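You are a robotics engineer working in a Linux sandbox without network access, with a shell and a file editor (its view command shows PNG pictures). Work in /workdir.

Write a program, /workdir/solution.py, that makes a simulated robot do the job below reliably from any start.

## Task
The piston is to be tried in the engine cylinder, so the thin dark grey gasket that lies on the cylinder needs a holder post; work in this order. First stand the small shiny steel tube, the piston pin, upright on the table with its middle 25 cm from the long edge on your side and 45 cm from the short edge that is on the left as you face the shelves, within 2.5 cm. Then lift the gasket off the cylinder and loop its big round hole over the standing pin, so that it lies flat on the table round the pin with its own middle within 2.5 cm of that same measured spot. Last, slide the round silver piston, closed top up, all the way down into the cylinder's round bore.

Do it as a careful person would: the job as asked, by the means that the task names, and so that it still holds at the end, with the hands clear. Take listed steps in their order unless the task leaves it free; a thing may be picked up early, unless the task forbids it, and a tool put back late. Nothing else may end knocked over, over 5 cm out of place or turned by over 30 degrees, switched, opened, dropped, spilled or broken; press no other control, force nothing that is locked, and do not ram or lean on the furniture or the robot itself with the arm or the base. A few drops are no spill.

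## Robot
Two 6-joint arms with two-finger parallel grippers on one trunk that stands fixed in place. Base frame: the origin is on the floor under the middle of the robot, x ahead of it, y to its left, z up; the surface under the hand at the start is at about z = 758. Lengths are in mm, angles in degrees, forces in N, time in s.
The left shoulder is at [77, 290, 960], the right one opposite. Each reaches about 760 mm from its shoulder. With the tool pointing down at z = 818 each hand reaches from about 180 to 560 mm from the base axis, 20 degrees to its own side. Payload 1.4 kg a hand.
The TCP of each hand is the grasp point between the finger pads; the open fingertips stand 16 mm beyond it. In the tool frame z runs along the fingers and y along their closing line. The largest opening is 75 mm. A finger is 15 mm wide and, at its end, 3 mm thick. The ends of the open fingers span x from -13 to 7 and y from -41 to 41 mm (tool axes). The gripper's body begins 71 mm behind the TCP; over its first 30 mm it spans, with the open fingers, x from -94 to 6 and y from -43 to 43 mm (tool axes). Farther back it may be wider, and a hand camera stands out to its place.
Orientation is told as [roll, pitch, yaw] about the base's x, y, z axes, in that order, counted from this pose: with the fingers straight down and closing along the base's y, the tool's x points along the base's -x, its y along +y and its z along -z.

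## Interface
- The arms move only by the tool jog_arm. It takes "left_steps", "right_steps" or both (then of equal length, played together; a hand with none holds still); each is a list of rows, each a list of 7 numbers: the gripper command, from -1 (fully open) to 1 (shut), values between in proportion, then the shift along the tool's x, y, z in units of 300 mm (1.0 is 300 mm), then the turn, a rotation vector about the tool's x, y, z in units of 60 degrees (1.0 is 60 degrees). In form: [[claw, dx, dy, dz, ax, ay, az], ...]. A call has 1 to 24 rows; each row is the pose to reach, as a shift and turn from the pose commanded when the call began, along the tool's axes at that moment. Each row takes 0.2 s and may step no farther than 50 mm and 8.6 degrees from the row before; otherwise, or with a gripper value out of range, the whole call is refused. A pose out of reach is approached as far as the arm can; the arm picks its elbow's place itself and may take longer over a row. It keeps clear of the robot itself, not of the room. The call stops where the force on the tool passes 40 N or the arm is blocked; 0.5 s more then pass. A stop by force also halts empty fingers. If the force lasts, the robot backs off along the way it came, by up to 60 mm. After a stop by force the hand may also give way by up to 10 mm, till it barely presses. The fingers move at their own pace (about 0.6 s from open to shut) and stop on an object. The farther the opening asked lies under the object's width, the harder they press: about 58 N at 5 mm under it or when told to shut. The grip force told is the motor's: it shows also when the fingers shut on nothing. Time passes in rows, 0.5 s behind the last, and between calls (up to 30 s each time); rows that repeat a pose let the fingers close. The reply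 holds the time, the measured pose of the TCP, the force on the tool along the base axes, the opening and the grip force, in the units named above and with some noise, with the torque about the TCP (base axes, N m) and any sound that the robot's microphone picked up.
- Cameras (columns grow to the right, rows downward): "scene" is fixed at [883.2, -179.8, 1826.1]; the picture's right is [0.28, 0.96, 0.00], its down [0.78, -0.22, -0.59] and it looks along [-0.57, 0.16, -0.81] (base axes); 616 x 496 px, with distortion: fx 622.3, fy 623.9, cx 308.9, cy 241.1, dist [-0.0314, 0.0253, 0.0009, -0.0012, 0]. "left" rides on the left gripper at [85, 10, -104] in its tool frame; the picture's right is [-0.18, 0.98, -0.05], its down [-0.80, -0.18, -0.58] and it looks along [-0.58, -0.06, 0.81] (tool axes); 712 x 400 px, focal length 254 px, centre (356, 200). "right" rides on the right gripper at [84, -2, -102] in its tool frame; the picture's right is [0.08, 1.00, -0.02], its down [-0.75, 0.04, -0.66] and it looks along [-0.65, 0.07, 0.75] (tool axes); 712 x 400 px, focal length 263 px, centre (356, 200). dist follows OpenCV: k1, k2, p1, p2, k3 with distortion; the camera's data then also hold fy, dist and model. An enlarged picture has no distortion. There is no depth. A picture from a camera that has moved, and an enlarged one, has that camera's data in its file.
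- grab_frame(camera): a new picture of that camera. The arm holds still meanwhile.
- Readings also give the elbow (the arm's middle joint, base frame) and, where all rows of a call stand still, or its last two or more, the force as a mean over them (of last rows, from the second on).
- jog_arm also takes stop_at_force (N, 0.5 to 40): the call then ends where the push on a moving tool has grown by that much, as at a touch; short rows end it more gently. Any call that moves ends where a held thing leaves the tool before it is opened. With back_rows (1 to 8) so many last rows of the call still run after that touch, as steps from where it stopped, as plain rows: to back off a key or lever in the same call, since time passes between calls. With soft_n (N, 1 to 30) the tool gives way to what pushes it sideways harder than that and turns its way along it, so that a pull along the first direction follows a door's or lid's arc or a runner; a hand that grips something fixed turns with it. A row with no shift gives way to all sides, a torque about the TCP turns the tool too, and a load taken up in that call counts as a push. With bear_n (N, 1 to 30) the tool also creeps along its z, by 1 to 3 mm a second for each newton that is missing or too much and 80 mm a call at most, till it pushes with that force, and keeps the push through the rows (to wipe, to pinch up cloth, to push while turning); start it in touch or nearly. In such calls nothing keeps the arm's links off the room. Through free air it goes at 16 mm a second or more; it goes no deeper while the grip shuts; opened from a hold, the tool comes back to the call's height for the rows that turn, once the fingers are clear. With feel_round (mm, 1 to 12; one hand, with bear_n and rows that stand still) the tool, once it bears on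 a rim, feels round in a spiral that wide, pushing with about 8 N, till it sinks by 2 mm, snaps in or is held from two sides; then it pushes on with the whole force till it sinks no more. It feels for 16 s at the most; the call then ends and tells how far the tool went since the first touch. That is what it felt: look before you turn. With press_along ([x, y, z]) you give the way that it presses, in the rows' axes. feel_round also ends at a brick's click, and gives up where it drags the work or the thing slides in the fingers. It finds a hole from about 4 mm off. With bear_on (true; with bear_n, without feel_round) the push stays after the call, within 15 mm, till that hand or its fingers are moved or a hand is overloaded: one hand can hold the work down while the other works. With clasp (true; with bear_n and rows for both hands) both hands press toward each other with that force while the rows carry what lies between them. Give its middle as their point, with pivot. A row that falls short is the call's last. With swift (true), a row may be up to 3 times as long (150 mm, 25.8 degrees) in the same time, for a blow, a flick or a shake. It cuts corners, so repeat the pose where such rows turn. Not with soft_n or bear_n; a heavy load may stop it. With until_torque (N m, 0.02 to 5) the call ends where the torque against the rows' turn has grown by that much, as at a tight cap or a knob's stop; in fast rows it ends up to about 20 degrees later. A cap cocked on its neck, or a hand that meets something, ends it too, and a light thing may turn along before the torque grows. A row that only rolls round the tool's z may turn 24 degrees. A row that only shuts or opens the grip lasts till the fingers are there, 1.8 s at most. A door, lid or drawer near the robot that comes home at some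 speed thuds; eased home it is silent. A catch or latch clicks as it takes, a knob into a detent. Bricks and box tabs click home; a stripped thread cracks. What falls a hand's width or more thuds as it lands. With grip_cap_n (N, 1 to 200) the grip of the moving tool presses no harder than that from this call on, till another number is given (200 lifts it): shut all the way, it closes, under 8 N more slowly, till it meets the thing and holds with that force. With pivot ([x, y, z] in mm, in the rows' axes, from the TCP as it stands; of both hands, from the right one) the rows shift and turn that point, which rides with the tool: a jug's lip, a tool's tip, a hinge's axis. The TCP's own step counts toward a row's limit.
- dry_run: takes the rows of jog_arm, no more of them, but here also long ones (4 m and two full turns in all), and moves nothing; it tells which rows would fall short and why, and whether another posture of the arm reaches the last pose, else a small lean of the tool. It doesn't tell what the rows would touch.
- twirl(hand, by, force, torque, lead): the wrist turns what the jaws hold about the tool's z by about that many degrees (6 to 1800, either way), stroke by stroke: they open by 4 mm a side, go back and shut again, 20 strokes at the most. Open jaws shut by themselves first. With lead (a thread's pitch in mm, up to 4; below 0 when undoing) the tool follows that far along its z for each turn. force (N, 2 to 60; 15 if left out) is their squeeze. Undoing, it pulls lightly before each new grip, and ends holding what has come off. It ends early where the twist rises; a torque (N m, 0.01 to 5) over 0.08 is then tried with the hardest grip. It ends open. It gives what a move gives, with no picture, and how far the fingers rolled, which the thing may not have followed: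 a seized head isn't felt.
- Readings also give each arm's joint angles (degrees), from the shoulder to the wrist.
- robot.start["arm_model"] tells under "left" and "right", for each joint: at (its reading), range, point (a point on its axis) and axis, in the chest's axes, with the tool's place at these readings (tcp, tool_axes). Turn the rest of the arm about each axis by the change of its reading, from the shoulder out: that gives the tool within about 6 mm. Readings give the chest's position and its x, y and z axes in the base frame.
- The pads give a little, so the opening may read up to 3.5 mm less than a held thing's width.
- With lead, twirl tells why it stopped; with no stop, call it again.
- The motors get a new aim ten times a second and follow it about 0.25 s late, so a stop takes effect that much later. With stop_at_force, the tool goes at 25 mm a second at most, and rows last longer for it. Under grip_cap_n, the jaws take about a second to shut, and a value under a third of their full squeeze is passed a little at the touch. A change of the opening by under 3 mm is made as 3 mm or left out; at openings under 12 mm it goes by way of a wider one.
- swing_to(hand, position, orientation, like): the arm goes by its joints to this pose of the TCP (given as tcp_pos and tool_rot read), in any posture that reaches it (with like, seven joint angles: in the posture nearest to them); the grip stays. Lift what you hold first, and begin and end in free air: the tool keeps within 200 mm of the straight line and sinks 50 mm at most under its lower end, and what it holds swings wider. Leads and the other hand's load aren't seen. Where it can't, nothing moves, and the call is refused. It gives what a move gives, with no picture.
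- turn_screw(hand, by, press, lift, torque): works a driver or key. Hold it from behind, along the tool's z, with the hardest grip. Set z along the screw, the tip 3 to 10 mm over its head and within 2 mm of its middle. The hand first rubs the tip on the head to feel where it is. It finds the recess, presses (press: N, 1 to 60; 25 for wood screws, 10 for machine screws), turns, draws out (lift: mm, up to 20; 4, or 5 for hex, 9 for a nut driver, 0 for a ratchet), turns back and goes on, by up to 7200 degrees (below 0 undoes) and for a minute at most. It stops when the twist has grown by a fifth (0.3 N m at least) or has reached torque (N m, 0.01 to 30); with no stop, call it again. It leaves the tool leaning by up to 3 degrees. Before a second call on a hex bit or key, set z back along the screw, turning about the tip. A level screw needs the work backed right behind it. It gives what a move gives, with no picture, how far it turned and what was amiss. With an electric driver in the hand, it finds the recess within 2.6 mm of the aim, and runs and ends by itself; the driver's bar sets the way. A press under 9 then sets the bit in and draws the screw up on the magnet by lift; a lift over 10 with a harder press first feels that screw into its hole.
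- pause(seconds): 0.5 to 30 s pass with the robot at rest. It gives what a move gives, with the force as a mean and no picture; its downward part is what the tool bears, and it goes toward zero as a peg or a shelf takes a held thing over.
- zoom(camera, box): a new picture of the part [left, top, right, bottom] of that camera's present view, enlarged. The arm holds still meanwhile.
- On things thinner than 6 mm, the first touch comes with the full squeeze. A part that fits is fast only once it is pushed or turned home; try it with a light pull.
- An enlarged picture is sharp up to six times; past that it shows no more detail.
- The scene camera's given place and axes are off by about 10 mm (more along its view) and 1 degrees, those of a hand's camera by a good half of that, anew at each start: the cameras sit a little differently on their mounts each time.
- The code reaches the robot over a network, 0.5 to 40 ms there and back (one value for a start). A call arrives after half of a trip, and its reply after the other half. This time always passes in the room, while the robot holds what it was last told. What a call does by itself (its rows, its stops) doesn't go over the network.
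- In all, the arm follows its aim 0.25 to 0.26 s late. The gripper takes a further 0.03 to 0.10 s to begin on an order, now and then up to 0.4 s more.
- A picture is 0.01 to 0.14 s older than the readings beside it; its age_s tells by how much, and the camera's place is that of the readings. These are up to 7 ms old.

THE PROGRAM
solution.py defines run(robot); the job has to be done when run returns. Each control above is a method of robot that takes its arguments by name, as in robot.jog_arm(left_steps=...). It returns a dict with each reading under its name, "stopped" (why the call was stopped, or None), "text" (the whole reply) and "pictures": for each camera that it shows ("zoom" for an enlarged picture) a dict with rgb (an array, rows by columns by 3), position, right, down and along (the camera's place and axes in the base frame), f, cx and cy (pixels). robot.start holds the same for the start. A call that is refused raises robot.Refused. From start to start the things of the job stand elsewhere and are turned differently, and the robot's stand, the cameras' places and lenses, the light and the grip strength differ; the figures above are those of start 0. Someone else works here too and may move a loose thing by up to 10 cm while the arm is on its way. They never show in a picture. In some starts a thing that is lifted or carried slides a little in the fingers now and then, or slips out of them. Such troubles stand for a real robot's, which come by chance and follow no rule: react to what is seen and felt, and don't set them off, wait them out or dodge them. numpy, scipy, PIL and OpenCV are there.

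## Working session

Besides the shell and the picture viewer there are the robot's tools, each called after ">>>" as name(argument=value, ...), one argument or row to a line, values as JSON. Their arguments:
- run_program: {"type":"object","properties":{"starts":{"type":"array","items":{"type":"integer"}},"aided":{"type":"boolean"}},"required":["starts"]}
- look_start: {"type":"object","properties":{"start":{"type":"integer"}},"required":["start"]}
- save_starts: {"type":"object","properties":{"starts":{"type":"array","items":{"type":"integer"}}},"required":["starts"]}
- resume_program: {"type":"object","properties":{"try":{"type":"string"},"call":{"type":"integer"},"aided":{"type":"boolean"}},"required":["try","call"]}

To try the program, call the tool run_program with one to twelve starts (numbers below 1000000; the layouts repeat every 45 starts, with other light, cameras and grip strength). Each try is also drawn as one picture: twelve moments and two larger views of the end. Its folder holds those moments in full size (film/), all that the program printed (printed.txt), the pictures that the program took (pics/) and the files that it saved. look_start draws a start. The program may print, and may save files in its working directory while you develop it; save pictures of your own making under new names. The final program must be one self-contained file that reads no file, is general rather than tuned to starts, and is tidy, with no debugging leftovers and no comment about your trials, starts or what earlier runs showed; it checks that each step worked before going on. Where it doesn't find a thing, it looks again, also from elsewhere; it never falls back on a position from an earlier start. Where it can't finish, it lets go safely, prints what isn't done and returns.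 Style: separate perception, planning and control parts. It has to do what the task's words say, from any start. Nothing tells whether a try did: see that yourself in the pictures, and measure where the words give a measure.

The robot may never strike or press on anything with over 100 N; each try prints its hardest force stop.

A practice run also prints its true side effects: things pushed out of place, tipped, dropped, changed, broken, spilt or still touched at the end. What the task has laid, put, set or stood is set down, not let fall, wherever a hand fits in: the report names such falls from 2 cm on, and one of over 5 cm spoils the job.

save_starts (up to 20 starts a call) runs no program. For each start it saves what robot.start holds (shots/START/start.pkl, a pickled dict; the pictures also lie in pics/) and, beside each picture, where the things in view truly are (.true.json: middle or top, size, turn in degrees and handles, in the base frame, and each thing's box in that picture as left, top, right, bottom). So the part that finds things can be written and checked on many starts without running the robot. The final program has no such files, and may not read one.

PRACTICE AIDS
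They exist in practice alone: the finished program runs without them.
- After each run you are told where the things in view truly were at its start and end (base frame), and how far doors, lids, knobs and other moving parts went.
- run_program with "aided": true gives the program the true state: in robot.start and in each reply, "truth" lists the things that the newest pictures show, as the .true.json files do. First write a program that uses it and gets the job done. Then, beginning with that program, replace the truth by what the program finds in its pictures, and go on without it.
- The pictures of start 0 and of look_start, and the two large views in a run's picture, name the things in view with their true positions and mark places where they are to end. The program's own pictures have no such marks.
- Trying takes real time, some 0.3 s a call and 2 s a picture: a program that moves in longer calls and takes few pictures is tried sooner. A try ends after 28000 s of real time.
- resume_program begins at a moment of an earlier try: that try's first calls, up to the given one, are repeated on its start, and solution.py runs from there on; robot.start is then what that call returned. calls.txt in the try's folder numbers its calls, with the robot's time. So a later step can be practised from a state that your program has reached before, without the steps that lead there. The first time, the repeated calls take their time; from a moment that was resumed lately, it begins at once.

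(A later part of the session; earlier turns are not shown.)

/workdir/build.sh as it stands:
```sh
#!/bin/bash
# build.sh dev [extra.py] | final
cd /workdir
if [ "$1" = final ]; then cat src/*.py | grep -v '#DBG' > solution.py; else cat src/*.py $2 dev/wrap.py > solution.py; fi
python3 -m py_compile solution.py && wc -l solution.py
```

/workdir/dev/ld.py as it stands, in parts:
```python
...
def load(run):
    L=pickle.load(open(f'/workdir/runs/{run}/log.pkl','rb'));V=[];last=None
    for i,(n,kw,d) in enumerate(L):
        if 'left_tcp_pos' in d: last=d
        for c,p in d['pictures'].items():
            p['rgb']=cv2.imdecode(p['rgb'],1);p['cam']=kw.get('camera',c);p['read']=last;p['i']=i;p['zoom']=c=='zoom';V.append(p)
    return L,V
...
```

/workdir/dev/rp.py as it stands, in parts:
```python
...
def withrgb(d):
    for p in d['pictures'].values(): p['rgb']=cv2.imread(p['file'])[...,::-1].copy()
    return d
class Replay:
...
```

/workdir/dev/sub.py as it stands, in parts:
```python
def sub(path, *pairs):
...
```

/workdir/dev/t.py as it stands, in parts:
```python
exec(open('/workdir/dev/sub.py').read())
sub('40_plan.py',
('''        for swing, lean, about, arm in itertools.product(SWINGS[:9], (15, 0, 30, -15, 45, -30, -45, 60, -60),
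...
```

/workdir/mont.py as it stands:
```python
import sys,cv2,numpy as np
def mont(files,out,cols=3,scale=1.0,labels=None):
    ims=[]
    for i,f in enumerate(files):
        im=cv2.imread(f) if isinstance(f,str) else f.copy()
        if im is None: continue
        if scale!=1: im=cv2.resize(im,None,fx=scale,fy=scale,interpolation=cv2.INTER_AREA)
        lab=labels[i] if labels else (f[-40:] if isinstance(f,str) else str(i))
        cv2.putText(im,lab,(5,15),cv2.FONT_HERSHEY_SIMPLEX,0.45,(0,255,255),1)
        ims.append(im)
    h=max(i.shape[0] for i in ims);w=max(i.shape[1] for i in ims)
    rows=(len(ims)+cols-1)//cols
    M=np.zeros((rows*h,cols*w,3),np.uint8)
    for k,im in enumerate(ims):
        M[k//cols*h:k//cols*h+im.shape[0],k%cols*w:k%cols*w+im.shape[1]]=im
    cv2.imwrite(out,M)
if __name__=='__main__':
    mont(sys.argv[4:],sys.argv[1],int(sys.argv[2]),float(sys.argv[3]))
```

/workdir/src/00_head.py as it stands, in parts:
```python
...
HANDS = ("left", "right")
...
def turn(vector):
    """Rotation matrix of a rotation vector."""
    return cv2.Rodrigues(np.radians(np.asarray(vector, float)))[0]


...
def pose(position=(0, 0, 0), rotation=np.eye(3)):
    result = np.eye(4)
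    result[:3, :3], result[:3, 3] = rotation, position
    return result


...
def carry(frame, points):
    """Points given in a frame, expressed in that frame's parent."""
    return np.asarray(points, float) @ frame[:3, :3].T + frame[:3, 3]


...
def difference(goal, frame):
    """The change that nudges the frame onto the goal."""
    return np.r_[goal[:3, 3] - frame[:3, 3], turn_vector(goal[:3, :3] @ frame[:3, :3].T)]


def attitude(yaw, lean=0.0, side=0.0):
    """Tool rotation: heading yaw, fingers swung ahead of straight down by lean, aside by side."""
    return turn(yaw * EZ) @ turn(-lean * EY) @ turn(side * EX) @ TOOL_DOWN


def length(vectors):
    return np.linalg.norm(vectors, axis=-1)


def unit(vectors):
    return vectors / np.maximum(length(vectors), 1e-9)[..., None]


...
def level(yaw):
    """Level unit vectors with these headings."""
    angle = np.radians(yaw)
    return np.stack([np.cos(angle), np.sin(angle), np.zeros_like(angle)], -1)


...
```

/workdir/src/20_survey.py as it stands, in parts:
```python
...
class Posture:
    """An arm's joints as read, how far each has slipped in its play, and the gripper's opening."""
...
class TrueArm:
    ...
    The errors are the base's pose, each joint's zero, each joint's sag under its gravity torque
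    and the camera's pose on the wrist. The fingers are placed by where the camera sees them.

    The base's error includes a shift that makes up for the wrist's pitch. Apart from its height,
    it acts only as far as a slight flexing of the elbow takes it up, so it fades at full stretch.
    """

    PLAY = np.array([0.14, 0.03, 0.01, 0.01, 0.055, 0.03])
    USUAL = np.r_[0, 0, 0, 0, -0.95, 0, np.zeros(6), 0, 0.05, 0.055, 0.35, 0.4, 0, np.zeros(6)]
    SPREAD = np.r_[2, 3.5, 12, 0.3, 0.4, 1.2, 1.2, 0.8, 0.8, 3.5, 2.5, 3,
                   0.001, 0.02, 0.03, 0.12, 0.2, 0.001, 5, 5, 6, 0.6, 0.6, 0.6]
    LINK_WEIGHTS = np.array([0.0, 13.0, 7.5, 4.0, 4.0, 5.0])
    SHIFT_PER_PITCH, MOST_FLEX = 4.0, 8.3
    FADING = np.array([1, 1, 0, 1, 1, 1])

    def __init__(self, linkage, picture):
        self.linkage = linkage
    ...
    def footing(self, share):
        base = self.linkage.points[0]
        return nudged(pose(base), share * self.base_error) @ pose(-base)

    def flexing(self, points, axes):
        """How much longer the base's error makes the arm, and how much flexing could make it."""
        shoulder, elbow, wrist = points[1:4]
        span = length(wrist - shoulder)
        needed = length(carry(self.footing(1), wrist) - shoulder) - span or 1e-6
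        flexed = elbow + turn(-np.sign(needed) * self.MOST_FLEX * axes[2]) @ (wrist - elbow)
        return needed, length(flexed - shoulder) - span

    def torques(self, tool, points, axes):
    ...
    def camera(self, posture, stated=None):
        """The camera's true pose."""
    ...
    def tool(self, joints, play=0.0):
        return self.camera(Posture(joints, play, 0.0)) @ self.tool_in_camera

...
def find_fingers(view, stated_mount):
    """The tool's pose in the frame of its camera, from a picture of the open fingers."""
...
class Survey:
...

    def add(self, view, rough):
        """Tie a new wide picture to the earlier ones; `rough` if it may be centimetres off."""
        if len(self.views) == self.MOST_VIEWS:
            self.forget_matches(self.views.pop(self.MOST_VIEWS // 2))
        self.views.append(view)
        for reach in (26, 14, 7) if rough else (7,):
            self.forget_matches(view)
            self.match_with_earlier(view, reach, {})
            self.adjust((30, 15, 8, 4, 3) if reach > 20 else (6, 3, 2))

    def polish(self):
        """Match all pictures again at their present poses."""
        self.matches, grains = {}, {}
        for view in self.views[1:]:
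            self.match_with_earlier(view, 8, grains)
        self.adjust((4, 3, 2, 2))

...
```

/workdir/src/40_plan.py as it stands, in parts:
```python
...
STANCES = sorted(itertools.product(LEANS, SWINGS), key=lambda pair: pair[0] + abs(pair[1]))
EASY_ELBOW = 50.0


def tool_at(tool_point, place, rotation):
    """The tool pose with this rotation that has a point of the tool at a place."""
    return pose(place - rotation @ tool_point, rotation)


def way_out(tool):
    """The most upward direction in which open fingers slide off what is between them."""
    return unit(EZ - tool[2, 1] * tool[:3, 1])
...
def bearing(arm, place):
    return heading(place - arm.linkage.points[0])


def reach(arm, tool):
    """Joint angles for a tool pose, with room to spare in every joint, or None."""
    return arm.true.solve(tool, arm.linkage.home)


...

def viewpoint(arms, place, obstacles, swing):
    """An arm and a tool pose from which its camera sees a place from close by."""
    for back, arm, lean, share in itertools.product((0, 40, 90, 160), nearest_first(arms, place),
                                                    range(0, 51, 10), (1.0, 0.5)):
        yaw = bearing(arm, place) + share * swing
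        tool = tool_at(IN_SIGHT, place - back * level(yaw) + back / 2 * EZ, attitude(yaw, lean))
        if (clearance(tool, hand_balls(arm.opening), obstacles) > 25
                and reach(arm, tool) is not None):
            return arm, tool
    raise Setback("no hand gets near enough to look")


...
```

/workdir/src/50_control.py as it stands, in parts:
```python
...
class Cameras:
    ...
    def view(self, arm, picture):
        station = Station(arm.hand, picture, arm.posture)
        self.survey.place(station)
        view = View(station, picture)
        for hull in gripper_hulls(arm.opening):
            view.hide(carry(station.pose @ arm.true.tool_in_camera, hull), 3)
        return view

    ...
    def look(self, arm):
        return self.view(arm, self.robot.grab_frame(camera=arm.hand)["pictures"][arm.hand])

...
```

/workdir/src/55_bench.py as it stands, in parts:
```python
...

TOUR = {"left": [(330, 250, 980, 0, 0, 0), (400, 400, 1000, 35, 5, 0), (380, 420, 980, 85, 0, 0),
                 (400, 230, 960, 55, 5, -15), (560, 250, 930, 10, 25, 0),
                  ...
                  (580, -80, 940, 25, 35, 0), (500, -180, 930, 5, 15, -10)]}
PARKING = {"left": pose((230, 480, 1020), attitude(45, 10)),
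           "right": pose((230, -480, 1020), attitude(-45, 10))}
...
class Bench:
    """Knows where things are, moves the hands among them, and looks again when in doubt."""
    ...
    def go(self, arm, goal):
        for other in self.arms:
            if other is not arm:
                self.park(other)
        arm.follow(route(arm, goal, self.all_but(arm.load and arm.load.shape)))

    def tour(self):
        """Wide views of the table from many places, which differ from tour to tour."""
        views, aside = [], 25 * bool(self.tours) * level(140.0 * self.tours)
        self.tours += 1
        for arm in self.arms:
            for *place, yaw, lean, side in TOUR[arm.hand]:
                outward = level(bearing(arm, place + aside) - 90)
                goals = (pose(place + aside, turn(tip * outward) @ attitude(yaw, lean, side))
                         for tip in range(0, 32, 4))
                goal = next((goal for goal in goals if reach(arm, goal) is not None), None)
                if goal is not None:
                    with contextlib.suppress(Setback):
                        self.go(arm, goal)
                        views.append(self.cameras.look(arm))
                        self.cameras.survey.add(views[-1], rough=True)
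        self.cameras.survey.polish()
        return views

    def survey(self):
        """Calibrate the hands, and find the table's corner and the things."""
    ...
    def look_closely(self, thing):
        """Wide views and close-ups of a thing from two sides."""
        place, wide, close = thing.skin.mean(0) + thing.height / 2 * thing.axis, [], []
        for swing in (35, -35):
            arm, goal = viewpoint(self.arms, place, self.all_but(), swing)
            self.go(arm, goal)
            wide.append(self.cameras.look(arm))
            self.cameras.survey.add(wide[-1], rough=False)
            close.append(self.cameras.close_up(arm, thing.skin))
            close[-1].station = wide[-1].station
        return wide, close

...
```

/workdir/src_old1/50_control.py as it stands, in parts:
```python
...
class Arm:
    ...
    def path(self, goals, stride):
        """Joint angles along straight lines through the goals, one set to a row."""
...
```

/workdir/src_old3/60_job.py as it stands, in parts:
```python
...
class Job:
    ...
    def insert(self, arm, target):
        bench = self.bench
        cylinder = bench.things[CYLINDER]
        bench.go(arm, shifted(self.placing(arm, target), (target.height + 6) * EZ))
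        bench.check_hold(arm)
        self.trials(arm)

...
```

```bash
cd /workdir && cat dev/pred.py; cat dev/sub.py; cat dev/res.py; cat dev/ev.sh dev/lg.sh; ls dev
```

```text
import sys; sys.path.insert(0,'/workdir/dev')
names=sys.argv[1:]; sys.argv=sys.argv[:1]
from free import *
def gauge(b,r):
    T={}
    for n,k,d in r.L[:35]:
        for t in d.get('truth',[]): T.setdefault(t['name'],t)
    if 'wrist pin' not in T or len(b.things)<4: return 'none'
    A=np.array([b.things[PIN].top,b.things[PISTON].top,b.things[GASKET].at(GASKET_MIDDLE)])[:,:2]; B=np.array([T[k]['centre'][:2] for k in ('wrist pin','piston','steel head gasket')])
    a,c=A-A.mean(0),B-B.mean(0); ang=np.degrees(np.arctan2((a[:,0]*c[:,1]-a[:,1]*c[:,0]).sum(),(a*c).sum())); R=turn(ang*EZ)[:2,:2]
    t=T['folding table top']; Q=turn(t['yaw']*EZ)[:2,:2]; goal=np.array((t.get('centre') or t['top'])[:2])+Q@[-455,-205]
    return f"g {ang:.1f} {(B.mean(0)-R@A.mean(0)).round()} res {length(a@R.T-c).max():.1f} spot {((R@(b.spot[:2]-A.mean(0))+B.mean(0)-goal)@Q).round()} pin {b.things[PIN].support:.2f}"
for name in names:
    r=Replay(name); b=Bench(r)
    if int(name[:3])<39: TOUR['left']=TOUR['left'][:9]; TOUR['right']=TOUR['right'][:7]
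    calls=[d for d in pickle.load(open(f'runs/{name}/views.pkl','rb')) if 'zoom' not in r.L[d['call']][2]['pictures']]
    def see(d):
        a=b.arms[HANDS.index(d['camera'])]; a.joints,a.play,a.opening=d['posture']; return b.cameras.view(a,withrgb(r.L[d['call']][2])['pictures'][a.hand])
    S=b.cameras.survey; N=len(TOUR['left'])+len(TOUR['right'])
    def tour():
        for d in calls[:N]: S.add(see(d),True)
        S.polish(); return list(S.views)
    b.tour=tour
    try: b.survey()
    except Setback: pass
    s=name+' '+gauge(b,r)
    for a in b.arms:
        for d in sorted([d for d in calls[N:] if d['camera']==a.hand],key=lambda d:d['posture'][0][2])[:1]:
            v=see(d); e,n=freepose(S,v); S.add(v,True); S.views.pop(); S.forget_matches(v); e2,n=freepose(S,see(d))
            s+=f" | {a.hand[0]} {a.joints[2]:.0f} {e[:3].round()} -> {length(e2[:3]):.1f}"
    print(s,flush=True)
def sub(path, *pairs):
    path='/workdir/src/'+path
    s=open(path).read()
    for a,b in pairs:
        if isinstance(a,tuple):
            assert s.count(a[0])==1,(path,a,s.count(a[0]))
            i=s.index(a[0]); j=s.index(a[1],i+1) if a[1] else len(s); s=s[:i]+b+s[j:]; continue
        assert s.count(a)==1,(path,a,s.count(a))
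        s=s.replace(a,b)
    open(path,'w').write(s)
"""res.py RUNNO : outcome by the last truth of aided runs"""
import sys,pickle,glob,os,re,numpy as np
for r in sorted(glob.glob(f'/workdir/runs/{int(sys.argv[1]):03d}_*'),key=lambda r:int(r.split('start')[1])):
    if not os.path.exists(r+'/log.pkl'): print(r,'no log'); continue
    L=pickle.load(open(r+'/log.pkl','rb')); T={}; F={}
    for n,k,d in L:
        for t in d.get('truth',[]): T[t['name']]=t; F.setdefault(t['name'],t)
    if len(T)<5: print(r,'no truth'); continue
    t=T['folding table top']; a=np.radians(t['yaw']); R=np.array([[np.cos(a),-np.sin(a)],[np.sin(a),np.cos(a)]])
    c=np.array(t.get('centre') or t['top']); goal=c[:2]+R@[-455,-205]
    g=lambda n:np.array(T[n]['centre'])
    txt=open(r+'/dbg.txt').read()
    print(os.path.basename(r),len(L)-1,'pin',((g('wrist pin')[:2]-goal)@R).round(),T['wrist pin']['tilt'],'gasket',((g('steel head gasket')[:2]-goal)@R).round(),T['steel head gasket']['tilt'],
      'piston',(g('piston')-g('engine cylinder')).round(),'cyl',(g('engine cylinder')-F['engine cylinder']['centre'])[:2],T['engine cylinder']['yaw']-F['engine cylinder']['yaw'],'dips',txt.count('ENTRY dip'),'plans',''.join(m[2] if m!='gasket' else 'g' for m in re.findall(r'PLAN (\w+)',txt)),'setb',txt.count('SETBACK'))
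#!/bin/bash
# ev.sh RUN first last [pattern]: events only, rounded
/workdir/dev/lg.sh $1 $2 $3 | grep -v '^[0-9]* [lr] ' | grep -E "${4:-.}" | sed -E "s/([0-9])\.0([],])/\1\2/g; s/([0-9]{3})\.[0-9]*/\1/g; s/; the commanded.*//; s/[',(){}]//g; s/TRUTH/T/"
#!/bin/bash
# lg.sh RUN first [last] : arm lines shortened
grep -v cand /workdir/runs/$1/dbg.txt | awk -v a=$2 -v b=${3:-9999} '$1>=a && $1<=b' | grep -v '^ ' | grep -v ' miss ' | sed -E 's/ lead \[[^]]*\]//; s/ +/ /g; s/\[ /[/g; s/ \]/]/g; s/([0-9]{3}\.[0-9])[0-9]/\1/g' | cut -c1-170
_res.py
ba.py
base.py
cal_034_start1.pkl
cal_034_start17.pkl
cal_034_start3.pkl
cal_034_start5.pkl
cal_036_start12.pkl
cal_036_start19.pkl
cal_037_start20.pkl
cal_037_start22.pkl
cal_037_start23.pkl
cal_037_start25.pkl
cal_037_start26.pkl
cal_037_start50.pkl
calfit.py
drop.py
e1.py
e2.py
e3.py
e4.py
e5.py
e6.py
e7.py
e8.py
e9.py
ent.py
ev.sh
exp0.txt
exp1.txt
exp2.txt
fall.py
fr.py
free.py
gauge.py
hold.py
lay.py
ld.py
lg.sh
mem.py
ov.py
peg.py
plan.py
pred.py
res.py
resume.py
rp.py
sub.py
t.py
t2.py
wrap.py
```

```bash
cd /workdir && python3 - <<'E'
exec(open('dev/sub.py').read())
sub('20_survey.py',
('''        shoulder, elbow, wrist = points[1:4]
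        span = length(wrist - shoulder)
        needed = length(carry(self.footing(1), wrist) - shoulder) - span or 1e-6
        flexed = elbow + turn(-np.sign(needed) * self.MOST_FLEX * axes[2]) @ (wrist - elbow)
        return needed, length(flexed - shoulder) - span
''','''        shoulder, elbow, wrist = points[1:4]
        needed = length(carry(self.footing(1), wrist) - shoulder) - length(wrist - shoulder) or 1e-6
        slope = np.radians(unit(wrist - shoulder) @ np.cross(axes[2], wrist - elbow))
        return needed, np.sign(needed) * np.hypot(self.MOST_FLEX * slope, 2.0)
'''),
("np.r_[0, 0, 0, 0, -0.95, 0, np.zeros(6), 0, 0.05, 0.055, 0.35, 0.4, 0, np.zeros(6)]","np.r_[-1, 0, 0, 0, -0.95, 0, np.zeros(6), 0, 0.04, 0.04, 0.35, 0.7, 0, np.zeros(6)]"))
E
./build.sh dev; cat dev/free.py; cat dev/rp.py; cat dev/plan.py
```

```text
2400 solution.py
import sys; sys.path.insert(0,'/workdir/dev')
from rp import *
def freepose(S,v):
    p0=v.station.pose.copy(); S.views.append(v)
    for reach in (26,7):
        S.forget_matches(v); S.match_with_earlier(v,reach,{})
        for tol in (30,15,8,4,3) if reach>20 else (6,3,2):
            N=np.diag([.01,.01,.01,1,1,1]); g=np.zeros(6); n=np.zeros(2,int)
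            for (a,c),(f,s,w) in S.matches.items():
                if c is not v: continue
                pl=a.on_plane(f); miss=(w@(pl-c.on_plane(s))[:,:2,None])[...,0]; sl=w@-S.table_slopes(c,pl); tr=(1+(miss**2).sum(1)/tol**2)**-.5
                sl=(sl*tr[:,None,None]).reshape(-1,6); N+=sl.T@sl; g+=sl.T@(miss*tr[:,None]).ravel(); n+=len(miss),int((length(miss)<4).sum())
            v.station.pose=nudged(v.station.pose,-np.linalg.solve(N,g))
    d=difference(v.station.pose,p0); v.station.pose=p0; S.forget_matches(v); S.views.pop(); return d,n
for name in sys.argv[1:]:
    r=Replay(name); job=Job(r); S=job.bench.cameras.survey; add=S.add
    def f(v,rough):
        if not rough:
            d,n=freepose(S,v); print(name,r.i,v.station.camera[0],v.station.posture.joints.round().astype(int),d.round(1),n,flush=True)
        add(v,rough)
    S.add=f
    try: job.work()
    except (AssertionError,IndexError) as e: print('div',e)
import sys,pickle,glob,os,time,json
sys.path.insert(0,'/workdir'); os.chdir('/workdir')
from mont import mont
for f in sorted(glob.glob('/workdir/src/*.py')): exec(compile(open(f).read(),f,'exec'))
QUIET=[True]
def dbg(*a):
    if not QUIET[0]: print(*[round(float(x), 2) if isinstance(x, (float, np.floating)) else x for x in a])
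np.set_printoptions(precision=2,suppress=True,linewidth=200)
def loadlog(run):
    L=pickle.load(open(f'runs/{run}/log.pkl','rb'))
    files=sorted(glob.glob(f'runs/{run}/pics/*.png'),key=lambda f:int(os.path.basename(f).split('_')[0])); rest=iter([f for f in files if '/000_' not in f])
    for i,(n,kw,d) in enumerate(L):
        for c,p in d['pictures'].items(): p['file']=f'runs/{run}/pics/000_{c}.png' if i==0 else next(rest)
    return L
def withrgb(d):
    for p in d['pictures'].values(): p['rgb']=cv2.imread(p['file'])[...,::-1].copy()
    return d
class Replay:
    class Refused(Exception): pass
    def __init__(s,run): s.L=loadlog(run); s.i=0; s.start=withrgb(s.L[0][2])
    def __getattr__(s,name):
        def f(**kw):
            s.i+=1; n,k,d=s.L[s.i]; assert n==name,(s.i,n,name); return withrgb(d)
        return f
def rect(view,O,U,W,u0,u1,w0,w1,res,grid=10,gamma=.7):
    a,b=np.meshgrid(np.arange(u0,u1,res),np.arange(w0,w1,res))
    u=view.project(np.array(O)+a[...,None]*U+b[...,None]*W).astype(np.float32)
    im=cv2.remap(view.rgb,u[...,0],u[...,1],cv2.INTER_CUBIC)[...,::-1].copy()
    im=(255*(im/255.)**gamma).astype(np.uint8)
    if grid:
        o=im.copy()
        for g in range(int(np.ceil(u0/grid))*grid,int(u1),grid): x=int(round((g-u0)/res));cv2.line(o,(x,0),(x,9999),(0,255,0));cv2.putText(im,str(g),(x+1,im.shape[0]-4),0,.35,(0,255,255))
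        for g in range(int(np.ceil(w0/grid))*grid,int(w1),grid): x=int(round((g-w0)/res));cv2.line(o,(0,x),(9999,x),(0,255,0));cv2.putText(im,str(g),(1,x-1),0,.35,(0,255,255))
        im=cv2.addWeighted(im,.8,o,.2,0)
    return im
def overlay(view,*sets,gamma=.8):
    im=(255*(view.rgb[...,::-1]/255.)**gamma).astype(np.uint8); im[view.free==0]//=2
    for pts,col in zip(sets,[(0,255,0),(0,0,255),(255,255,0),(255,0,255),(0,255,255)]*5):
        for u in view.project(np.array(pts).reshape(-1,3)):
            if abs(u).max()<3000: cv2.circle(im,tuple(int(x) for x in (u*16).round()),16,col,-1,cv2.LINE_AA,4)
    return im
def loadviews(run):
    out=[]; L=loadlog(run)
    for d in pickle.load(open(f'runs/{run}/views.pkl','rb')):
        pics=withrgb(L[d['call']][2])['pictures']; p=pics.get('zoom') or pics[d['camera']]
        st=Station(d['camera'],p,Posture(*d['posture']) if d['posture'] else None); st.pose=d['pose']; v=View(st,p); del p['rgb']
        v.free=cv2.imdecode(d['free'],0); v.call=d['call']; v.zoom='zoom' in pics; v.file=p['file']; v.tool=d['tool']; v.truth={t['name']:t for t in L[d['call']][2].get('truth',[])}; out.append(v)
    return out
def runs(n): return [os.path.basename(r) for r in sorted(glob.glob(f'runs/{n:03d}_*'),key=lambda r:int(r.split('start')[1]))]
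un = lambda t: t and Thing(dict(pin=PIN, piston=PISTON, gasket=GASKET, cylinder=CYLINDER)[t[0]], *t[1:])
def state(run,call):
    S=pickle.load(open(f'runs/{run}/states.pkl','rb')); s=pickle.loads(S[min(call,max(S))]); s['T']={t[0]:un(t) for t in s['things']}; return s
def bench_at(run,call):
    r=Replay(run); b=Bench(r); S=state(run,call); b.corner=S['corner']; b.things={t.shape:t for t in S['T'].values()}
    SH=dict(pin=PIN, piston=PISTON, gasket=GASKET, cylinder=CYLINDER)
    if 'sizes' in S: b.handled={SH[k] for k in S['handled']}; b.measured={SH[k] for k in S['sizes']}
    for a,d in zip(b.arms,S['arms']):
        a.true.errors, a.true.tool_in_camera, a.load = d['errors'], d['tic'], un(d['load']); a.__dict__.update(d['d'])
    return b
__name__='x'
exec(open('/workdir/dev/lay.py').read())
def dbg(*a):
    if a[0]=='PLAN': print('  ',*[round(float(x), 2) if isinstance(x, (float, np.floating)) else x for x in a[1:]],end=' |')
for n in map(int,sys.argv[1:]):
    arms,T=layout(n)
    try: cyl,gas,pin,pis,spot=world(T)
    except KeyError: print(n,'no truth'); continue
    t0=time.time(); print(n,end='')
    try:
        others=[cyl,gas,pis]
        _,g,pin2=best_transfer('pin',transfers(pin,pin_grips(arms,pin),on_table_at([spot],others),others))
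        others=[cyl,pin2,pis]; targets=on_table_at([spot],others,-11)
        def options(walls,way):
            slid=gas.moved(pose(way)); return transfers(slid,gasket_grips(arms,slid,walls),targets,others,70)
        def merit(walls,way):
            room,choice=easiest(options(walls,way)); return room and 300+50*room-angle_between(choice[1].tool[:3,2],-EZ)-length(way)
        wall=max((180,135,-135),key=lambda w:merit([w],overhang(gas,cyl,w))); way=overhang(gas,cyl,wall); print(wall,round(length(way)),end='')
        best_transfer('slide',transfers(gas,sliding_touches(arms,gas,way,cyl.at(GASKET_MIDDLE)),lambda *_:[gas.moved(pose(way))],others,25))
        _,g,gas2=best_transfer('gasket',options([wall],way))
        target=replace(pis,frame=pose(cyl.top+(pis.height-8)*EZ))
        _,g,_=best_transfer('piston',transfers(pis,piston_grips(arms,pis),lambda grip,_:turned(grip,target,cyl.top),[cyl,gas2,pin2],26))
        print(' depth',round(-carry(g.tool,PAD_END)[2]),end='')
    except Setback as e: print(e,end='')
    print(' %.0fs'%(time.time()-t0))
```

```bash
cd /workdir && cat dev/lay.py && cat > /tmp/t1.py <<'E'
import sys; sys.path.insert(0,'/workdir/dev')
from rp import *
r=Replay('037_start50'); b=Bench(r)
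for a in b.arms:
    print(a.hand,a.linkage.home,a.linkage.low,a.linkage.high,a.linkage.points[0])
    for j in ([25,54,24,85,90,40],[15,54,24,85,90,-30],[-25,54,24,85,90,-40],[-15,54,24,85,90,30],[15,58,26,70,90,30]):
        T=a.true.tool(np.array(j,float)); C=a.true.camera(Posture(np.array(j,float),0,0))
        print(j,T[:3,3],T[:3,2],'cam',C[:3,3],'looks at',C[:3,3]+C[:3,2]*(760-C[2,3])/C[2,2])
for run in ['037_start50','037_start4','037_start22','037_start23','037_start24','036_start29']:
    for d in pickle.load(open(f'runs/{run}/views.pkl','rb')):
        if d['posture'] and d['posture'][0][2]<45: print(run,d['call'],d['camera'],d['posture'][0].round(),d['pose'][:3,3].round())
E
python3 /tmp/t1.py
```

```text
exec(open('/workdir/dev/rp.py').read())
class R: pass
def layout(n):
    st=pickle.load(open(f'shots/{n}/start.pkl','rb')); r=R(); r.start=st; T={}
    for f in glob.glob(f'shots/{n}/pics/*.true.json'):
        d=json.load(open(f))
        for t in (d if isinstance(d,list) else d['things']): T[t['name']]=t
    arms=[Arm(r,h) for h in HANDS]
    for a in arms: p=st['pictures'][a.hand]; a.true.tool_in_camera=find_fingers([View(Station(a.hand,p),p)],a.true.stated_mount)
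    return arms,T
if __name__=='__main__':
    arms,T=layout(0)
    for k in ('wrist pin','piston','steel head gasket','engine cylinder','cylinder bore','folding table top'): print(T[k])
def world(T):
    c=T['engine cylinder']; T.setdefault('cylinder bore',{'top':np.array(c['centre'])-3.5*level(c['yaw'])}); T.setdefault('steel head gasket',{'size':[135],'yaw':c['yaw']})
    T.setdefault('folding table top',{'top':[660,-280,760],'yaw':-90})
    g,c,p,s,b,tt=(T[k] for k in ('steel head gasket','engine cylinder','wrist pin','piston','cylinder bore','folding table top'))
    sc=c['size'][2]/66.7; sg=g['size'][0]/135; sp=p['size'][2]/45.5
    cyl=Thing(CYLINDER,pose((*b['top'][:2],760+66.7*sc),turn(c['yaw']*EZ)),sc)
    gas=Thing(GASKET,pose(cyl.top+1.2*EZ,turn(g['yaw']*EZ)),sg)
    pin=Thing(PIN,pose((*p['centre'][:2],760+45.5*sp)),sp); pis=Thing(PISTON,pose((*s['centre'][:2],760+38*sc)),sc)
    spot=carry(pose((*tt['top'][:2],760),turn(tt['yaw']*EZ)),(-460,-210,0))
    return cyl,gas,pin,pis,spot
left [32.3  17.6  87.13 75.87 89.58 32.02] [-145.  -85.   22.  -85.    5. -115.] [170. 115. 172.  85. 175. 115.] [ 60.1 300.2 919.1]
[25, 54, 24, 85, 90, 40] [497.05  64.28 987.2 ] [ 0.27 -0.12 -0.96] cam [ 387.81   63.42 1060.32] looks at [740.12  36.21 760.  ]
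[15, 54, 24, 85, 90, -30] [540.27 193.81 986.68] [ 0.28 -0.07 -0.96] cam [ 462.49  268.84 1061.54] looks at [696.76  34.3  760.  ]
[-25, 54, 24, 85, 90, -40] [496.99 536.16 987.18] [ 0.27  0.12 -0.96] cam [ 393.02  558.64 1064.44] looks at [704.72 487.42 760.  ]
[-15, 54, 24, 85, 90, 30] [540.29 406.64 986.69] [ 0.28  0.07 -0.96] cam [ 446.98  347.74 1058.15] looks at [764.94 515.6  760.  ]
[15, 58, 26, 70, 90, 30] [584.63 136.48 954.79] [ 0.42 -0.11 -0.9 ] cam [ 464.82  134.11 1008.85] looks at [880.22 111.11 760.  ]
right [29.45 12.96 86.46 80.72 89.61 29.28] [-145.  -85.   22.  -85.    5. -115.] [170. 115. 172.  85. 175. 115.] [  60.1 -299.8  919.1]
[25, 54, 24, 85, 90, 40] [497.08 -63.82 987.13] [ 0.27  0.12 -0.96] cam [ 390.28  -54.9  1066.24] looks at [795.59 -78.17 760.  ]
[15, 54, 24, 85, 90, -30] [ 540.33 -193.3   986.62] [ 0.28  0.07 -0.96] cam [ 455.93 -260.94 1064.39] looks at [769.36  -0.14 760.  ]
[-25, 54, 24, 85, 90, -40] [ 497.12 -535.7   987.13] [ 0.27 -0.12 -0.96] cam [ 391.22 -548.37 1066.95] looks at [ 782.19 -494.6   760.  ]
[-15, 54, 24, 85, 90, 30] [ 540.36 -406.22  986.63] [ 0.28 -0.07 -0.96] cam [ 453.27 -341.37 1063.81] looks at [ 794.13 -582.16  760.  ]
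[15, 58, 26, 70, 90, 30] [ 584.68 -136.01  954.73] [ 0.42  0.11 -0.9 ] cam [ 466.37 -125.58 1015.07] looks at [ 955.   -157.11  760.  ]
037_start50 41 left [ 17.  68.  22.  61.  66. -33.] [560. 184. 926.]
037_start50 42 left [ 17.  68.  22.  61.  66. -33.] [559. 183. 926.]
037_start50 82 left [ 18.  68.  22.  61.  66. -33.] [562. 184. 929.]
037_start50 83 left [ 18.  68.  22.  61.  66. -33.] [559. 183. 929.]
037_start50 85 left [ 29.  58.  45.  43. 105.  18.] [478.  55. 918.]
037_start50 86 left [ 29.  58.  45.  43. 105.  18.] [475.  53. 918.]
037_start50 94 left [ 32.  68.  22.  61. 117.  36.] [473.   6. 925.]
037_start50 95 left [ 32.  68.  22.  61. 117.  36.] [468.   3. 926.]
037_start50 97 left [ 18.  67.  24.  60.  66. -33.] [558. 182. 926.]
037_start50 98 left [ 18.  67.  24.  60.  66. -33.] [560. 183. 925.]
037_start50 138 left [ 17.  68.  22.  60.  66. -33.] [564. 188. 916.]
037_start50 139 left [ 17.  68.  22.  60.  66. -33.] [559. 183. 922.]
037_start50 156 left [ 18.  70.  19.  62.  66. -34.] [565. 188. 919.]
037_start50 157 left [ 18.  70.  19.  62.  66. -34.] [560. 184. 924.]
037_start50 182 right [36. 50. 41. 81. 77. 13.] [ 336.  -59. 1035.]
037_start50 188 right [26. 57. 33. 56. 91. -2.] [ 475. -113.  978.]
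037_start50 197 left [ 17.  68.  20.  62.  66. -33.] [564. 187. 923.]
037_start50 198 left [ 17.  68.  20.  62.  66. -33.] [560. 184. 929.]
037_start50 206 left [ 18.  68.  23.  61.  66. -33.] [561. 186. 920.]
037_start50 207 left [ 18.  68.  23.  61.  66. -33.] [558. 183. 925.]
037_start50 247 left [ 18.  68.  21.  61.  66. -33.] [563. 189. 926.]
037_start50 248 left [ 18.  68.  21.  61.  66. -33.] [560. 183. 929.]
037_start50 250 left [ 29.  58.  44.  43. 105.  18.] [478.  55. 917.]
037_start50 251 left [ 29.  58.  44.  43. 105.  18.] [477.  53. 919.]
037_start50 253 left [ 21.  58.  45.  42.  78. -15.] [529. 149. 919.]
037_start50 254 left [ 21.  58.  45.  42.  78. -15.] [526. 147. 919.]
037_start50 259 left [ 32.  69.  20.  62. 117.  36.] [474.   5. 921.]
037_start50 260 left [ 32.  69.  20.  62. 117.  36.] [468.   2. 920.]
037_start50 262 left [ 18.  67.  25.  59.  66. -33.] [559. 183. 926.]
037_start50 263 left [ 18.  67.  25.  59.  66. -33.] [561. 183. 926.]
037_start50 275 left [19. 53. 43. 47. 89. -3.] [510. 156. 967.]
037_start50 294 right [22. 55. 37. 54. 88. -4.] [ 488. -143.  979.]
037_start50 300 left [ 32.  71.  16.  64. 117.  37.] [476.   5. 924.]
037_start50 301 left [ 32.  71.  16.  64. 117.  37.] [470.   4. 926.]
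037_start50 303 left [ 18.  68.  22.  61.  66. -33.] [561. 184. 927.]
037_start50 304 left [ 18.  68.  22.  61.  66. -33.] [561. 184. 927.]
037_start4 38 left [ 23.  65.  39.  30. 106.  17.] [536.  71. 895.]
037_start4 39 left [ 23.  65.  39.  30. 106.  17.] [535.  69. 895.]
037_start4 41 left [ 13.  64.  41.  29.  72. -13.] [581. 181. 893.]
037_start4 42 left [ 13.  64.  41.  29.  72. -13.] [580. 180. 895.]
037_start4 72 right [ 12.  52.  40.  70.  75. -37.] [ 487. -283. 1001.]
037_start4 73 right [ 12.  52.  40.  70.  75. -37.] [ 486. -281. 1001.]
037_start4 75 right [16. 52. 41. 69. 99. 34.] [ 445. -139. 1000.]
037_start4 76 right [16. 52. 41. 69. 99. 34.] [ 445. -138.  999.]
037_start4 117 left [17. 54. 43. 86. 90. 33.] [ 392.  128. 1017.]
037_start4 118 left [17. 54. 43. 86. 90. 33.] [ 392.  127. 1017.]
037_start4 120 left [ 26.  54.  45.  85.  89. -29.] [ 429.  191. 1013.]
037_start4 121 left [ 26.  54.  45.  85.  89. -29.] [ 429.  190. 1013.]
037_start4 138 right [ 12.  53.  39.  71.  75. -37.] [ 488. -280. 1000.]
037_start4 139 right [ 12.  53.  39.  71.  75. -37.] [ 488. -280. 1000.]
037_start4 141 right [16. 52. 41. 69. 99. 34.] [ 447. -138.  999.]
037_start4 142 right [16. 52. 41. 69. 99. 34.] [ 447. -137.  999.]
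037_start4 168 left [ 36.  69.  40.  21.  68. -11.] [510. -26. 853.]
037_start4 175 left [17. 55. 43. 86. 89. 32.] [ 392.  127. 1016.]
037_start4 176 left [17. 55. 43. 86. 89. 32.] [ 392.  126. 1016.]
037_start4 190 right [ 14.  55.  29.  75.  81. -19.] [ 465. -238. 1022.]
037_start4 191 right [ 14.  55.  29.  75.  81. -19.] [ 465. -237. 1022.]
037_start4 193 right [17. 55. 30. 74. 93. 16.] [ 441. -163. 1022.]
037_start4 194 right [17. 55. 30. 74. 93. 16.] [ 441. -162. 1022.]
037_start22 72 left [ 19.  64.  31.  48. 102.  17.] [517. 118. 920.]
037_start22 73 left [ 19.  64.  31.  48. 102.  17.] [514. 114. 921.]
037_start22 75 left [ 11.  64.  32.  47.  75. -17.] [555. 220. 919.]
037_start22 76 left [ 11.  64.  32.  47.  75. -17.] [554. 216. 919.]
037_start22 106 right [ 20.  54.  33.  80.  83. -31.] [ 453. -236. 1027.]
037_start22 107 right [ 20.  54.  33.  80.  83. -31.] [ 455. -239. 1029.]
037_start22 109 right [18. 57. 26. 82. 94. 36.] [ 418. -129. 1025.]
037_start22 110 right [18. 57. 26. 82. 94. 36.] [ 418. -135. 1027.]
037_start22 166 right [ 44.  59.  32.  83.  89. -28.] [ 393.  -81. 1006.]
037_start22 167 right [ 44.  59.  32.  83.  89. -28.] [ 394.  -86. 1006.]
037_start23 74 right [ 29.  59.  26.  78.  79. -34.] [ 464. -136.  999.]
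037_start23 75 right [ 29.  59.  26.  78.  79. -34.] [ 463. -137.  999.]
037_start23 77 right [ 33.  59.  26.  78. 103.  36.] [392. -19. 996.]
037_start23 78 right [ 33.  59.  26.  78. 103.  36.] [392. -19. 995.]
037_start23 138 right [ 29.  61.  22.  80.  79. -35.] [ 468. -139.  998.]
037_start23 139 right [ 29.  61.  22.  80.  79. -35.] [ 467. -137.  998.]
037_start23 141 right [ 33.  60.  24.  79. 103.  36.] [395. -20. 996.]
037_start23 142 right [ 33.  60.  24.  79. 103.  36.] [395. -21. 996.]
037_start24 36 right [ 26.  57.  39.  61.  72. -39.] [ 509. -147.  953.]
037_start24 37 right [ 26.  57.  39.  61.  72. -39.] [ 508. -147.  953.]
037_start24 39 right [ 35.  58.  39.  62. 109.  33.] [410.   1. 951.]
037_start24 40 right [ 35.  58.  39.  62. 109.  33.] [410.   1. 952.]
037_start24 75 right [ 13.  57.  35.  61.  81. -21.] [ 513. -231.  979.]
037_start24 76 right [ 13.  57.  35.  61.  81. -21.] [ 513. -230.  979.]
037_start24 78 right [ 18.  56.  37.  61. 100.  14.] [ 480. -143.  975.]
037_start24 79 right [ 18.  56.  37.  61. 100.  14.] [ 480. -142.  975.]
037_start24 140 right [ 14.  56.  36.  61.  81. -21.] [ 512. -228.  978.]
037_start24 141 right [ 14.  56.  36.  61.  81. -21.] [ 513. -227.  978.]
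037_start24 143 right [ 18.  57.  35.  61. 100.  14.] [ 481. -141.  974.]
037_start24 144 right [ 18.  57.  35.  61. 100.  14.] [ 482. -141.  974.]
037_start24 181 right [ 14.  58.  32.  62.  81. -21.] [ 516. -226.  978.]
037_start24 182 right [ 14.  58.  32.  62.  81. -21.] [ 515. -226.  979.]
037_start24 184 right [ 18.  59.  31.  63. 100.  14.] [ 487. -141.  975.]
037_start24 185 right [ 18.  59.  31.  63. 100.  14.] [ 486. -140.  975.]
036_start29 45 left [21. 78. 34.  7. 91. -2.] [611.  88. 805.]
036_start29 53 left [22. 77. 41.  0. 92. -2.] [603.  83. 781.]
036_start29 78 right [  9.  57.  33.  68.  84. -18.] [ 480. -284.  995.]
036_start29 79 right [  9.  57.  33.  68.  84. -18.] [ 481. -283.  994.]
036_start29 81 right [11. 58. 31. 69. 96. 17.] [ 465. -208.  996.]
036_start29 82 right [11. 58. 31. 69. 96. 17.] [ 466. -207.  996.]
036_start29 146 right [  9.  60.  27.  71.  84. -18.] [ 481. -281.  996.]
036_start29 147 right [  9.  60.  27.  71.  84. -18.] [ 483. -283.  997.]
036_start29 149 right [11. 60. 27. 71. 96. 18.] [ 466. -203.  996.]
036_start29 150 right [11. 60. 27. 71. 96. 18.] [ 467. -206.  996.]
```

```bash
cd /workdir && cat > /tmp/t2.py <<'E'
import sys; sys.path.insert(0,'/workdir/dev')
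from rp import *
name='037_start50'
r=Replay(name); b=Bench(r)
calls=[d for d in pickle.load(open(f'runs/{name}/views.pkl','rb')) if 'zoom' not in r.L[d['call']][2]['pictures']]
def see(d):
    a=b.arms[HANDS.index(d['camera'])]; a.joints,a.play,a.opening=d['posture']; return b.cameras.view(a,withrgb(r.L[d['call']][2])['pictures'][a.hand])
S=b.cameras.survey
for a in b.arms: b.cameras.find_fingers(a)
t=time.time()
for d in calls[:16]: S.add(see(d),True)
S.polish(); print(time.time()-t)
for d in calls[16:34]:
    v=see(d); p=v.station.pose.copy(); t=time.time(); S.add(v,True); print(d['call'],d['camera'],d['posture'][0].round(),difference(v.station.pose,p),sum(len(m[0]) for k,m in S.matches.items() if v in k),v.station.own_error,round(time.time()-t,1))
# IK convergence
rng=np.random.default_rng(0)
for a in b.arms:
    for lo,hi in ((22.2,24),(24,28),(28,40),(40,100)):
        ok=0;t=time.time(); dev=[]
        for i in range(60):
            j=np.array([rng.uniform(0,45),rng.uniform(45,80),rng.uniform(lo,hi),rng.uniform(0,84),rng.uniform(60,120),rng.uniform(-60,60)])
            s=reach(a,a.true.tool(j)); ok+=s is not None
            if s is not None: dev.append(abs(s-j).max())
        print(a.hand,lo,hi,ok,np.max(dev).round(2),round((time.time()-t)/60*1000,1),'ms')
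E
python3 /tmp/t2.py
```

```text
13.818103075027466
38 left [ 29.  54.  50.  41. 105.  18.] [-0.2  -0.57  0.78 -0.09 -0.02 -0.02] 78 [ 0.01  0.13  0.18 -0.06  0.01  0.01] 1.0
41 left [ 17.  68.  22.  61.  66. -33.] [ 1.48  6.87 -1.21  0.12  0.1   0.83] 77 [ 0.14 -0.1  -0.25  0.07  0.01  0.03] 1.0
44 left [ 6.  6. 99. 79. 92.  8.] [ 0.1  -0.29  0.34 -0.03 -0.03 -0.21] 475 [ 0.   -0.31  0.17 -0.02 -0.04 -0.18] 1.3
46 left [-21.  21.  74.  83.  94.  16.] [ 0.15  0.11 -0.07  0.09  0.1  -0.01] 478 [ 0.05  0.13 -0.05  0.07  0.08 -0.01] 1.3
48 left [-30.  18.  83.  82.  92.  56.] [ 0.02  0.02  0.04  0.    0.06 -0.15] 413 [ 0.06 -0.03  0.06 -0.    0.04 -0.14] 1.3
50 left [  1.   4. 107.  58.  87.  58.] [ 0.09 -0.64  0.59 -0.09  0.03 -0.05] 492 [-0.02 -0.35  0.37 -0.07  0.02 -0.03] 1.3
52 left [ 4. 35. 71. 53. 98. 15.] [ 0.04  0.2   0.24 -0.12 -0.02  0.01] 268 [ 0.02  0.29  0.18 -0.11 -0.03  0.01] 1.2
54 left [18. 38. 70. 36. 88. -3.] [-0.06  0.15  0.72  0.03 -0.04  0.11] 202 [ 0.    0.23  0.56  0.02 -0.04  0.08] 1.2
56 left [22. 32. 76. 62. 79. 14.] [ 0.38  0.65 -0.2   0.06  0.08  0.24] 320 [ 0.39  0.5  -0.17  0.05  0.07  0.21] 1.3
58 left [ 43.  27.  80.  73.  88. -35.] [-0.55  0.22 -0.22  0.04  0.15  0.08] 322 [-0.35  0.2  -0.14  0.03  0.12  0.06] 1.3
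60 left [32. 27. 88. 79. 91.  4.] [-0.4  -0.8  -0.47 -0.1  -0.11 -0.2 ] 334 [-0.45 -0.83 -0.28 -0.07 -0.09 -0.19] 1.3
63 right [26. 12. 91. 78. 91. 24.] [ 0.52 -0.26  0.25 -0.02 -0.   -0.17] 446 [ 0.44 -0.09  0.06 -0.01 -0.01 -0.13] 1.4
65 right [36. 28. 85. 74. 84. 48.] [-0.18  0.48  0.38  0.07 -0.06  0.1 ] 399 [-0.16  0.25  0.29  0.04 -0.04  0.07] 1.4
67 right [37. 40. 61. 72. 77. 16.] [-0.38  0.22 -0.08 -0.04 -0.09  0.09] 351 [-0.41  0.08 -0.06 -0.03 -0.07  0.06] 1.4
69 right [ 41.  30.  69.  83.  91. -46.] [-0.14  0.57 -0.45 -0.07 -0.   -0.04] 283 [-0.08  0.35 -0.37 -0.05  0.   -0.03] 1.3
71 right [ 38.  31.  74.  58.  91. -33.] [ 0.27  1.91  0.19 -0.09 -0.01  0.35] 372 [-0.37  1.11  0.12 -0.07 -0.01  0.24] 1.4
73 right [27. 44. 57. 45. 91. -1.] [-0.08  0.88 -0.02 -0.08 -0.05  0.  ] 121 [ 0.09  0.26 -0.05 -0.07 -0.04  0.01] 1.3
75 right [ 23.  38.  64.  68. 105.  15.] [-0.86  1.27  0.01 -0.01  0.14  0.37] 266 [-0.74  0.75  0.05 -0.02  0.11  0.28] 1.4
left 22.2 24 60 0.0 5.6 ms
left 24 28 60 0.0 5.1 ms
left 28 40 60 0.0 4.7 ms
left 40 100 60 0.0 4.6 ms
right 22.2 24 60 0.01 6.1 ms
right 24 28 60 0.01 6.5 ms
right 28 40 60 0.0 6.1 ms
right 40 100 60 0.0 4.5 ms
```

```bash
cd /workdir && python3 - <<'E'
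exec(open('dev/sub.py').read())
sub('20_survey.py',
('''    def add(self, view, rough):
        """Tie a new wide picture to the earlier ones; `rough` if it may be centimetres off."""''','''    def add(self, view):
        """Tie a new wide picture, which may be centimetres off, to the earlier ones."""'''),
("(26, 14, 7) if rough else (7,):","(26, 14, 7):"))
sub('55_bench.py',
(("TOUR = {","PARKING ="),""),
(("        for arm in self.arms:\n            for *place","        self.cameras.survey.polish()"),'''        for arm in self.arms:
            for goal in tour_poses(arm, aside):
                with contextlib.suppress(Setback):
                    self.go(arm, goal)
                    views.append(self.cameras.look(arm))
                    self.cameras.survey.add(views[-1])
'''),
("add(wide[-1], rough=False)","add(wide[-1])"))
sub('40_plan.py',
("EASY_ELBOW = 50.0\n",'''EASY_ELBOW = 50.0
TOUR = {"left": [(330, 250, 980, 0, 0, 0), (400, 400, 1000, 35, 5, 0), (380, 420, 980, 85, 0, 0),
                 (400, 230, 960, 55, 5, -15), (330, 120, 920, -30, -10, 0),
                 (360, 40, 940, -80, 5, 0), (450, 80, 930, -10, 10, -15),
                 (600, 100, 940, -25, 40, 0), (560, 250, 930, 10, 25, 0)],
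        "right": [(330, -180, 980, 0, 0, 0), (330, -80, 920, -15, -8, 0), (400, -20, 940, 20, 5, 15),
                  (380, -100, 970, 85, 0, 0), (450, -70, 940, 70, 15, -10),
                  (580, -80, 940, 25, 35, 0), (500, -180, 930, 5, 15, -10)]}
OUTSTRETCHED = np.array([(14, 62, 25, 72, 88, -35), (28, 60, 24, 84, 92, 30)], float)
'''),
("def viewpoint(",'''def tour_poses(arm, aside):
    """Tool poses from which to survey the table, the last ones with the arm outstretched."""
    for *place, yaw, lean, side in TOUR[arm.hand]:
        outward = level(bearing(arm, place + aside) - 90)
        for tip in range(0, 32, 4):
            goal = pose(place + aside, turn(tip * outward) @ attitude(yaw, lean, side))
            if reach(arm, goal) is not None:
                yield goal
                break
    yield from map(arm.true.tool, OUTSTRETCHED)


def viewpoint('''))
E
sed -i 's/S.add(see(d),True)/S.add(see(d))/; s/S.add(v,True)/S.add(v)/' dev/pred.py; sed -i "s/N=len(TOUR\['left'\])+len(TOUR\['right'\])/N=16 if int(name[:3])<39 else 20/" dev/pred.py; sed -i 's/def f(v,rough):/def f(v):/; s/if not rough:/if job.bench.surveyed:/; s/add(v,rough)/add(v)/' dev/free.py; grep -n "rough\|\.add(" dev/wrap.py dev/resume.py src/*.py; ./build.sh dev; cat dev/wrap.py
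```

```text
src/10_view.py:176:    """Edge points and tangents along straight lines through the corners."""
src/35_things.py:260:    """The piston turned so that its x axis runs through the two tongues of its skirt.
src/35_things.py:286:    through_mouth = [view.only(mouth) for view in views]
src/35_things.py:289:        return views if guess.top[2] > cylinder.top[2] else through_mouth
src/35_things.py:400:    """Centres and normals of circles of this radius that pass through triples of edge points."""
src/40_plan.py:226:    """The target turned about an upright through the pivot, the handiest for the arm first."""
src/50_control.py:125:        """Go through the joint angles. With keep_lead, the lead that is unaccounted for stays."""
src/50_control.py:144:        """Go through pairs of tool pose and push."""
src/55_bench.py:60:                    self.cameras.survey.add(views[-1])
src/55_bench.py:118:            self.cameras.survey.add(wide[-1])
src/55_bench.py:156:        self.missing.add(shape)
src/55_bench.py:162:            self.measured.add(shape)
src/60_job.py:22:        bench.handled.add(thing.shape)
2408 solution.py


# ---- development wrapper ----
import pickle as _pickle, time as _time, traceback as _tb
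np.set_printoptions(precision=2, suppress=True, linewidth=220)
_N = [0]
def dbg(*a):
    with open('dbg.txt', 'a') as f: print(_N[0], *[round(float(x), 2) if isinstance(x, (float, np.floating)) else x for x in a], file=f)
class _Rec:
    def __init__(s, r):
        s._r = r; s.start = r.start; s.Refused = r.Refused; s.log = []; s._rec('start', {}, r.start)
    def _rec(s, name, kw, r):
        d = {k: v for k, v in r.items() if k not in ('pictures', 'text')}
        d['pictures'] = {c: {k: v for k, v in p.items() if k != 'rgb'} for c, p in r.get('pictures', {}).items()}
        if 'truth' in r and d['pictures']:
            T = {t['name'][-6:]: (t['centre'], t['yaw'], t['tilt']) for t in r['truth'] if t['name'] in ('wrist pin', 'piston', 'steel head gasket', 'engine cylinder')}
            new = {k: v for k, v in T.items() if s.__dict__.setdefault('T', {}).get(k) != v}
            if new: dbg('TRUTH', new); s.T.update(new)
        for k in d:
            if 'sound' in k or 'hear' in k: dbg('SOUND', k, d[k])
        s.log.append((name, kw, d))
    def __getattr__(s, name):
        def f(**kw):
            if _B: _S[_N[0]] = _pickle.dumps(_state(_B[0]))
            r = getattr(s._r, name)(**kw); _N[0] += 1; s._rec(name, kw, r); return r
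        return f
_B = []; _S = {}; _binit = Bench.__init__
def _bi(s, r): _binit(s, r); _B.append(s)
Bench.__init__ = _bi
def _pack(t): return t and (t.shape.name, t.frame, t.scale, t.support, t.stretch)
def _state(b): return dict(corner=b.corner, handled=[x.name for x in b.handled], sizes=[k.name for k in b.measured], things=[_pack(t) for t in b.things.values()], arms=[dict(errors=a.true.errors, tic=a.true.tool_in_camera, load=_pack(a.load), d={k: getattr(a, k) for k in 'joints aim play strain opening asked_opening'.split()}) for a in b.arms])
_V = []; _view = Cameras.view
def _v(s, c, p):
    v = _view(s, c, p); _V.append((_N[0], v.station, v.free, c.true)); return v
Cameras.view = _v
def _dump():
    _pickle.dump([dict(call=n, camera=st.camera, pose=st.pose, free=cv2.imencode('.png', fr)[1], tool=st.pose @ ta.tool_in_camera if ta else None,
                       posture=(st.posture.joints, st.posture.play, st.posture.opening) if st.posture else None) for n, st, fr, ta in _V], open('views.pkl', 'wb'))
_run = run
def run(robot):
    rec = _Rec(robot); t0 = _time.time()
    try: _run(rec)
    except Exception: dbg(_tb.format_exc()); raise
    finally: _dump(); _pickle.dump(_S, open('states.pkl', 'wb')); _pickle.dump(rec.log, open('log.pkl', 'wb')); dbg('real', _time.time() - t0, 'cpu', _time.process_time())
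```

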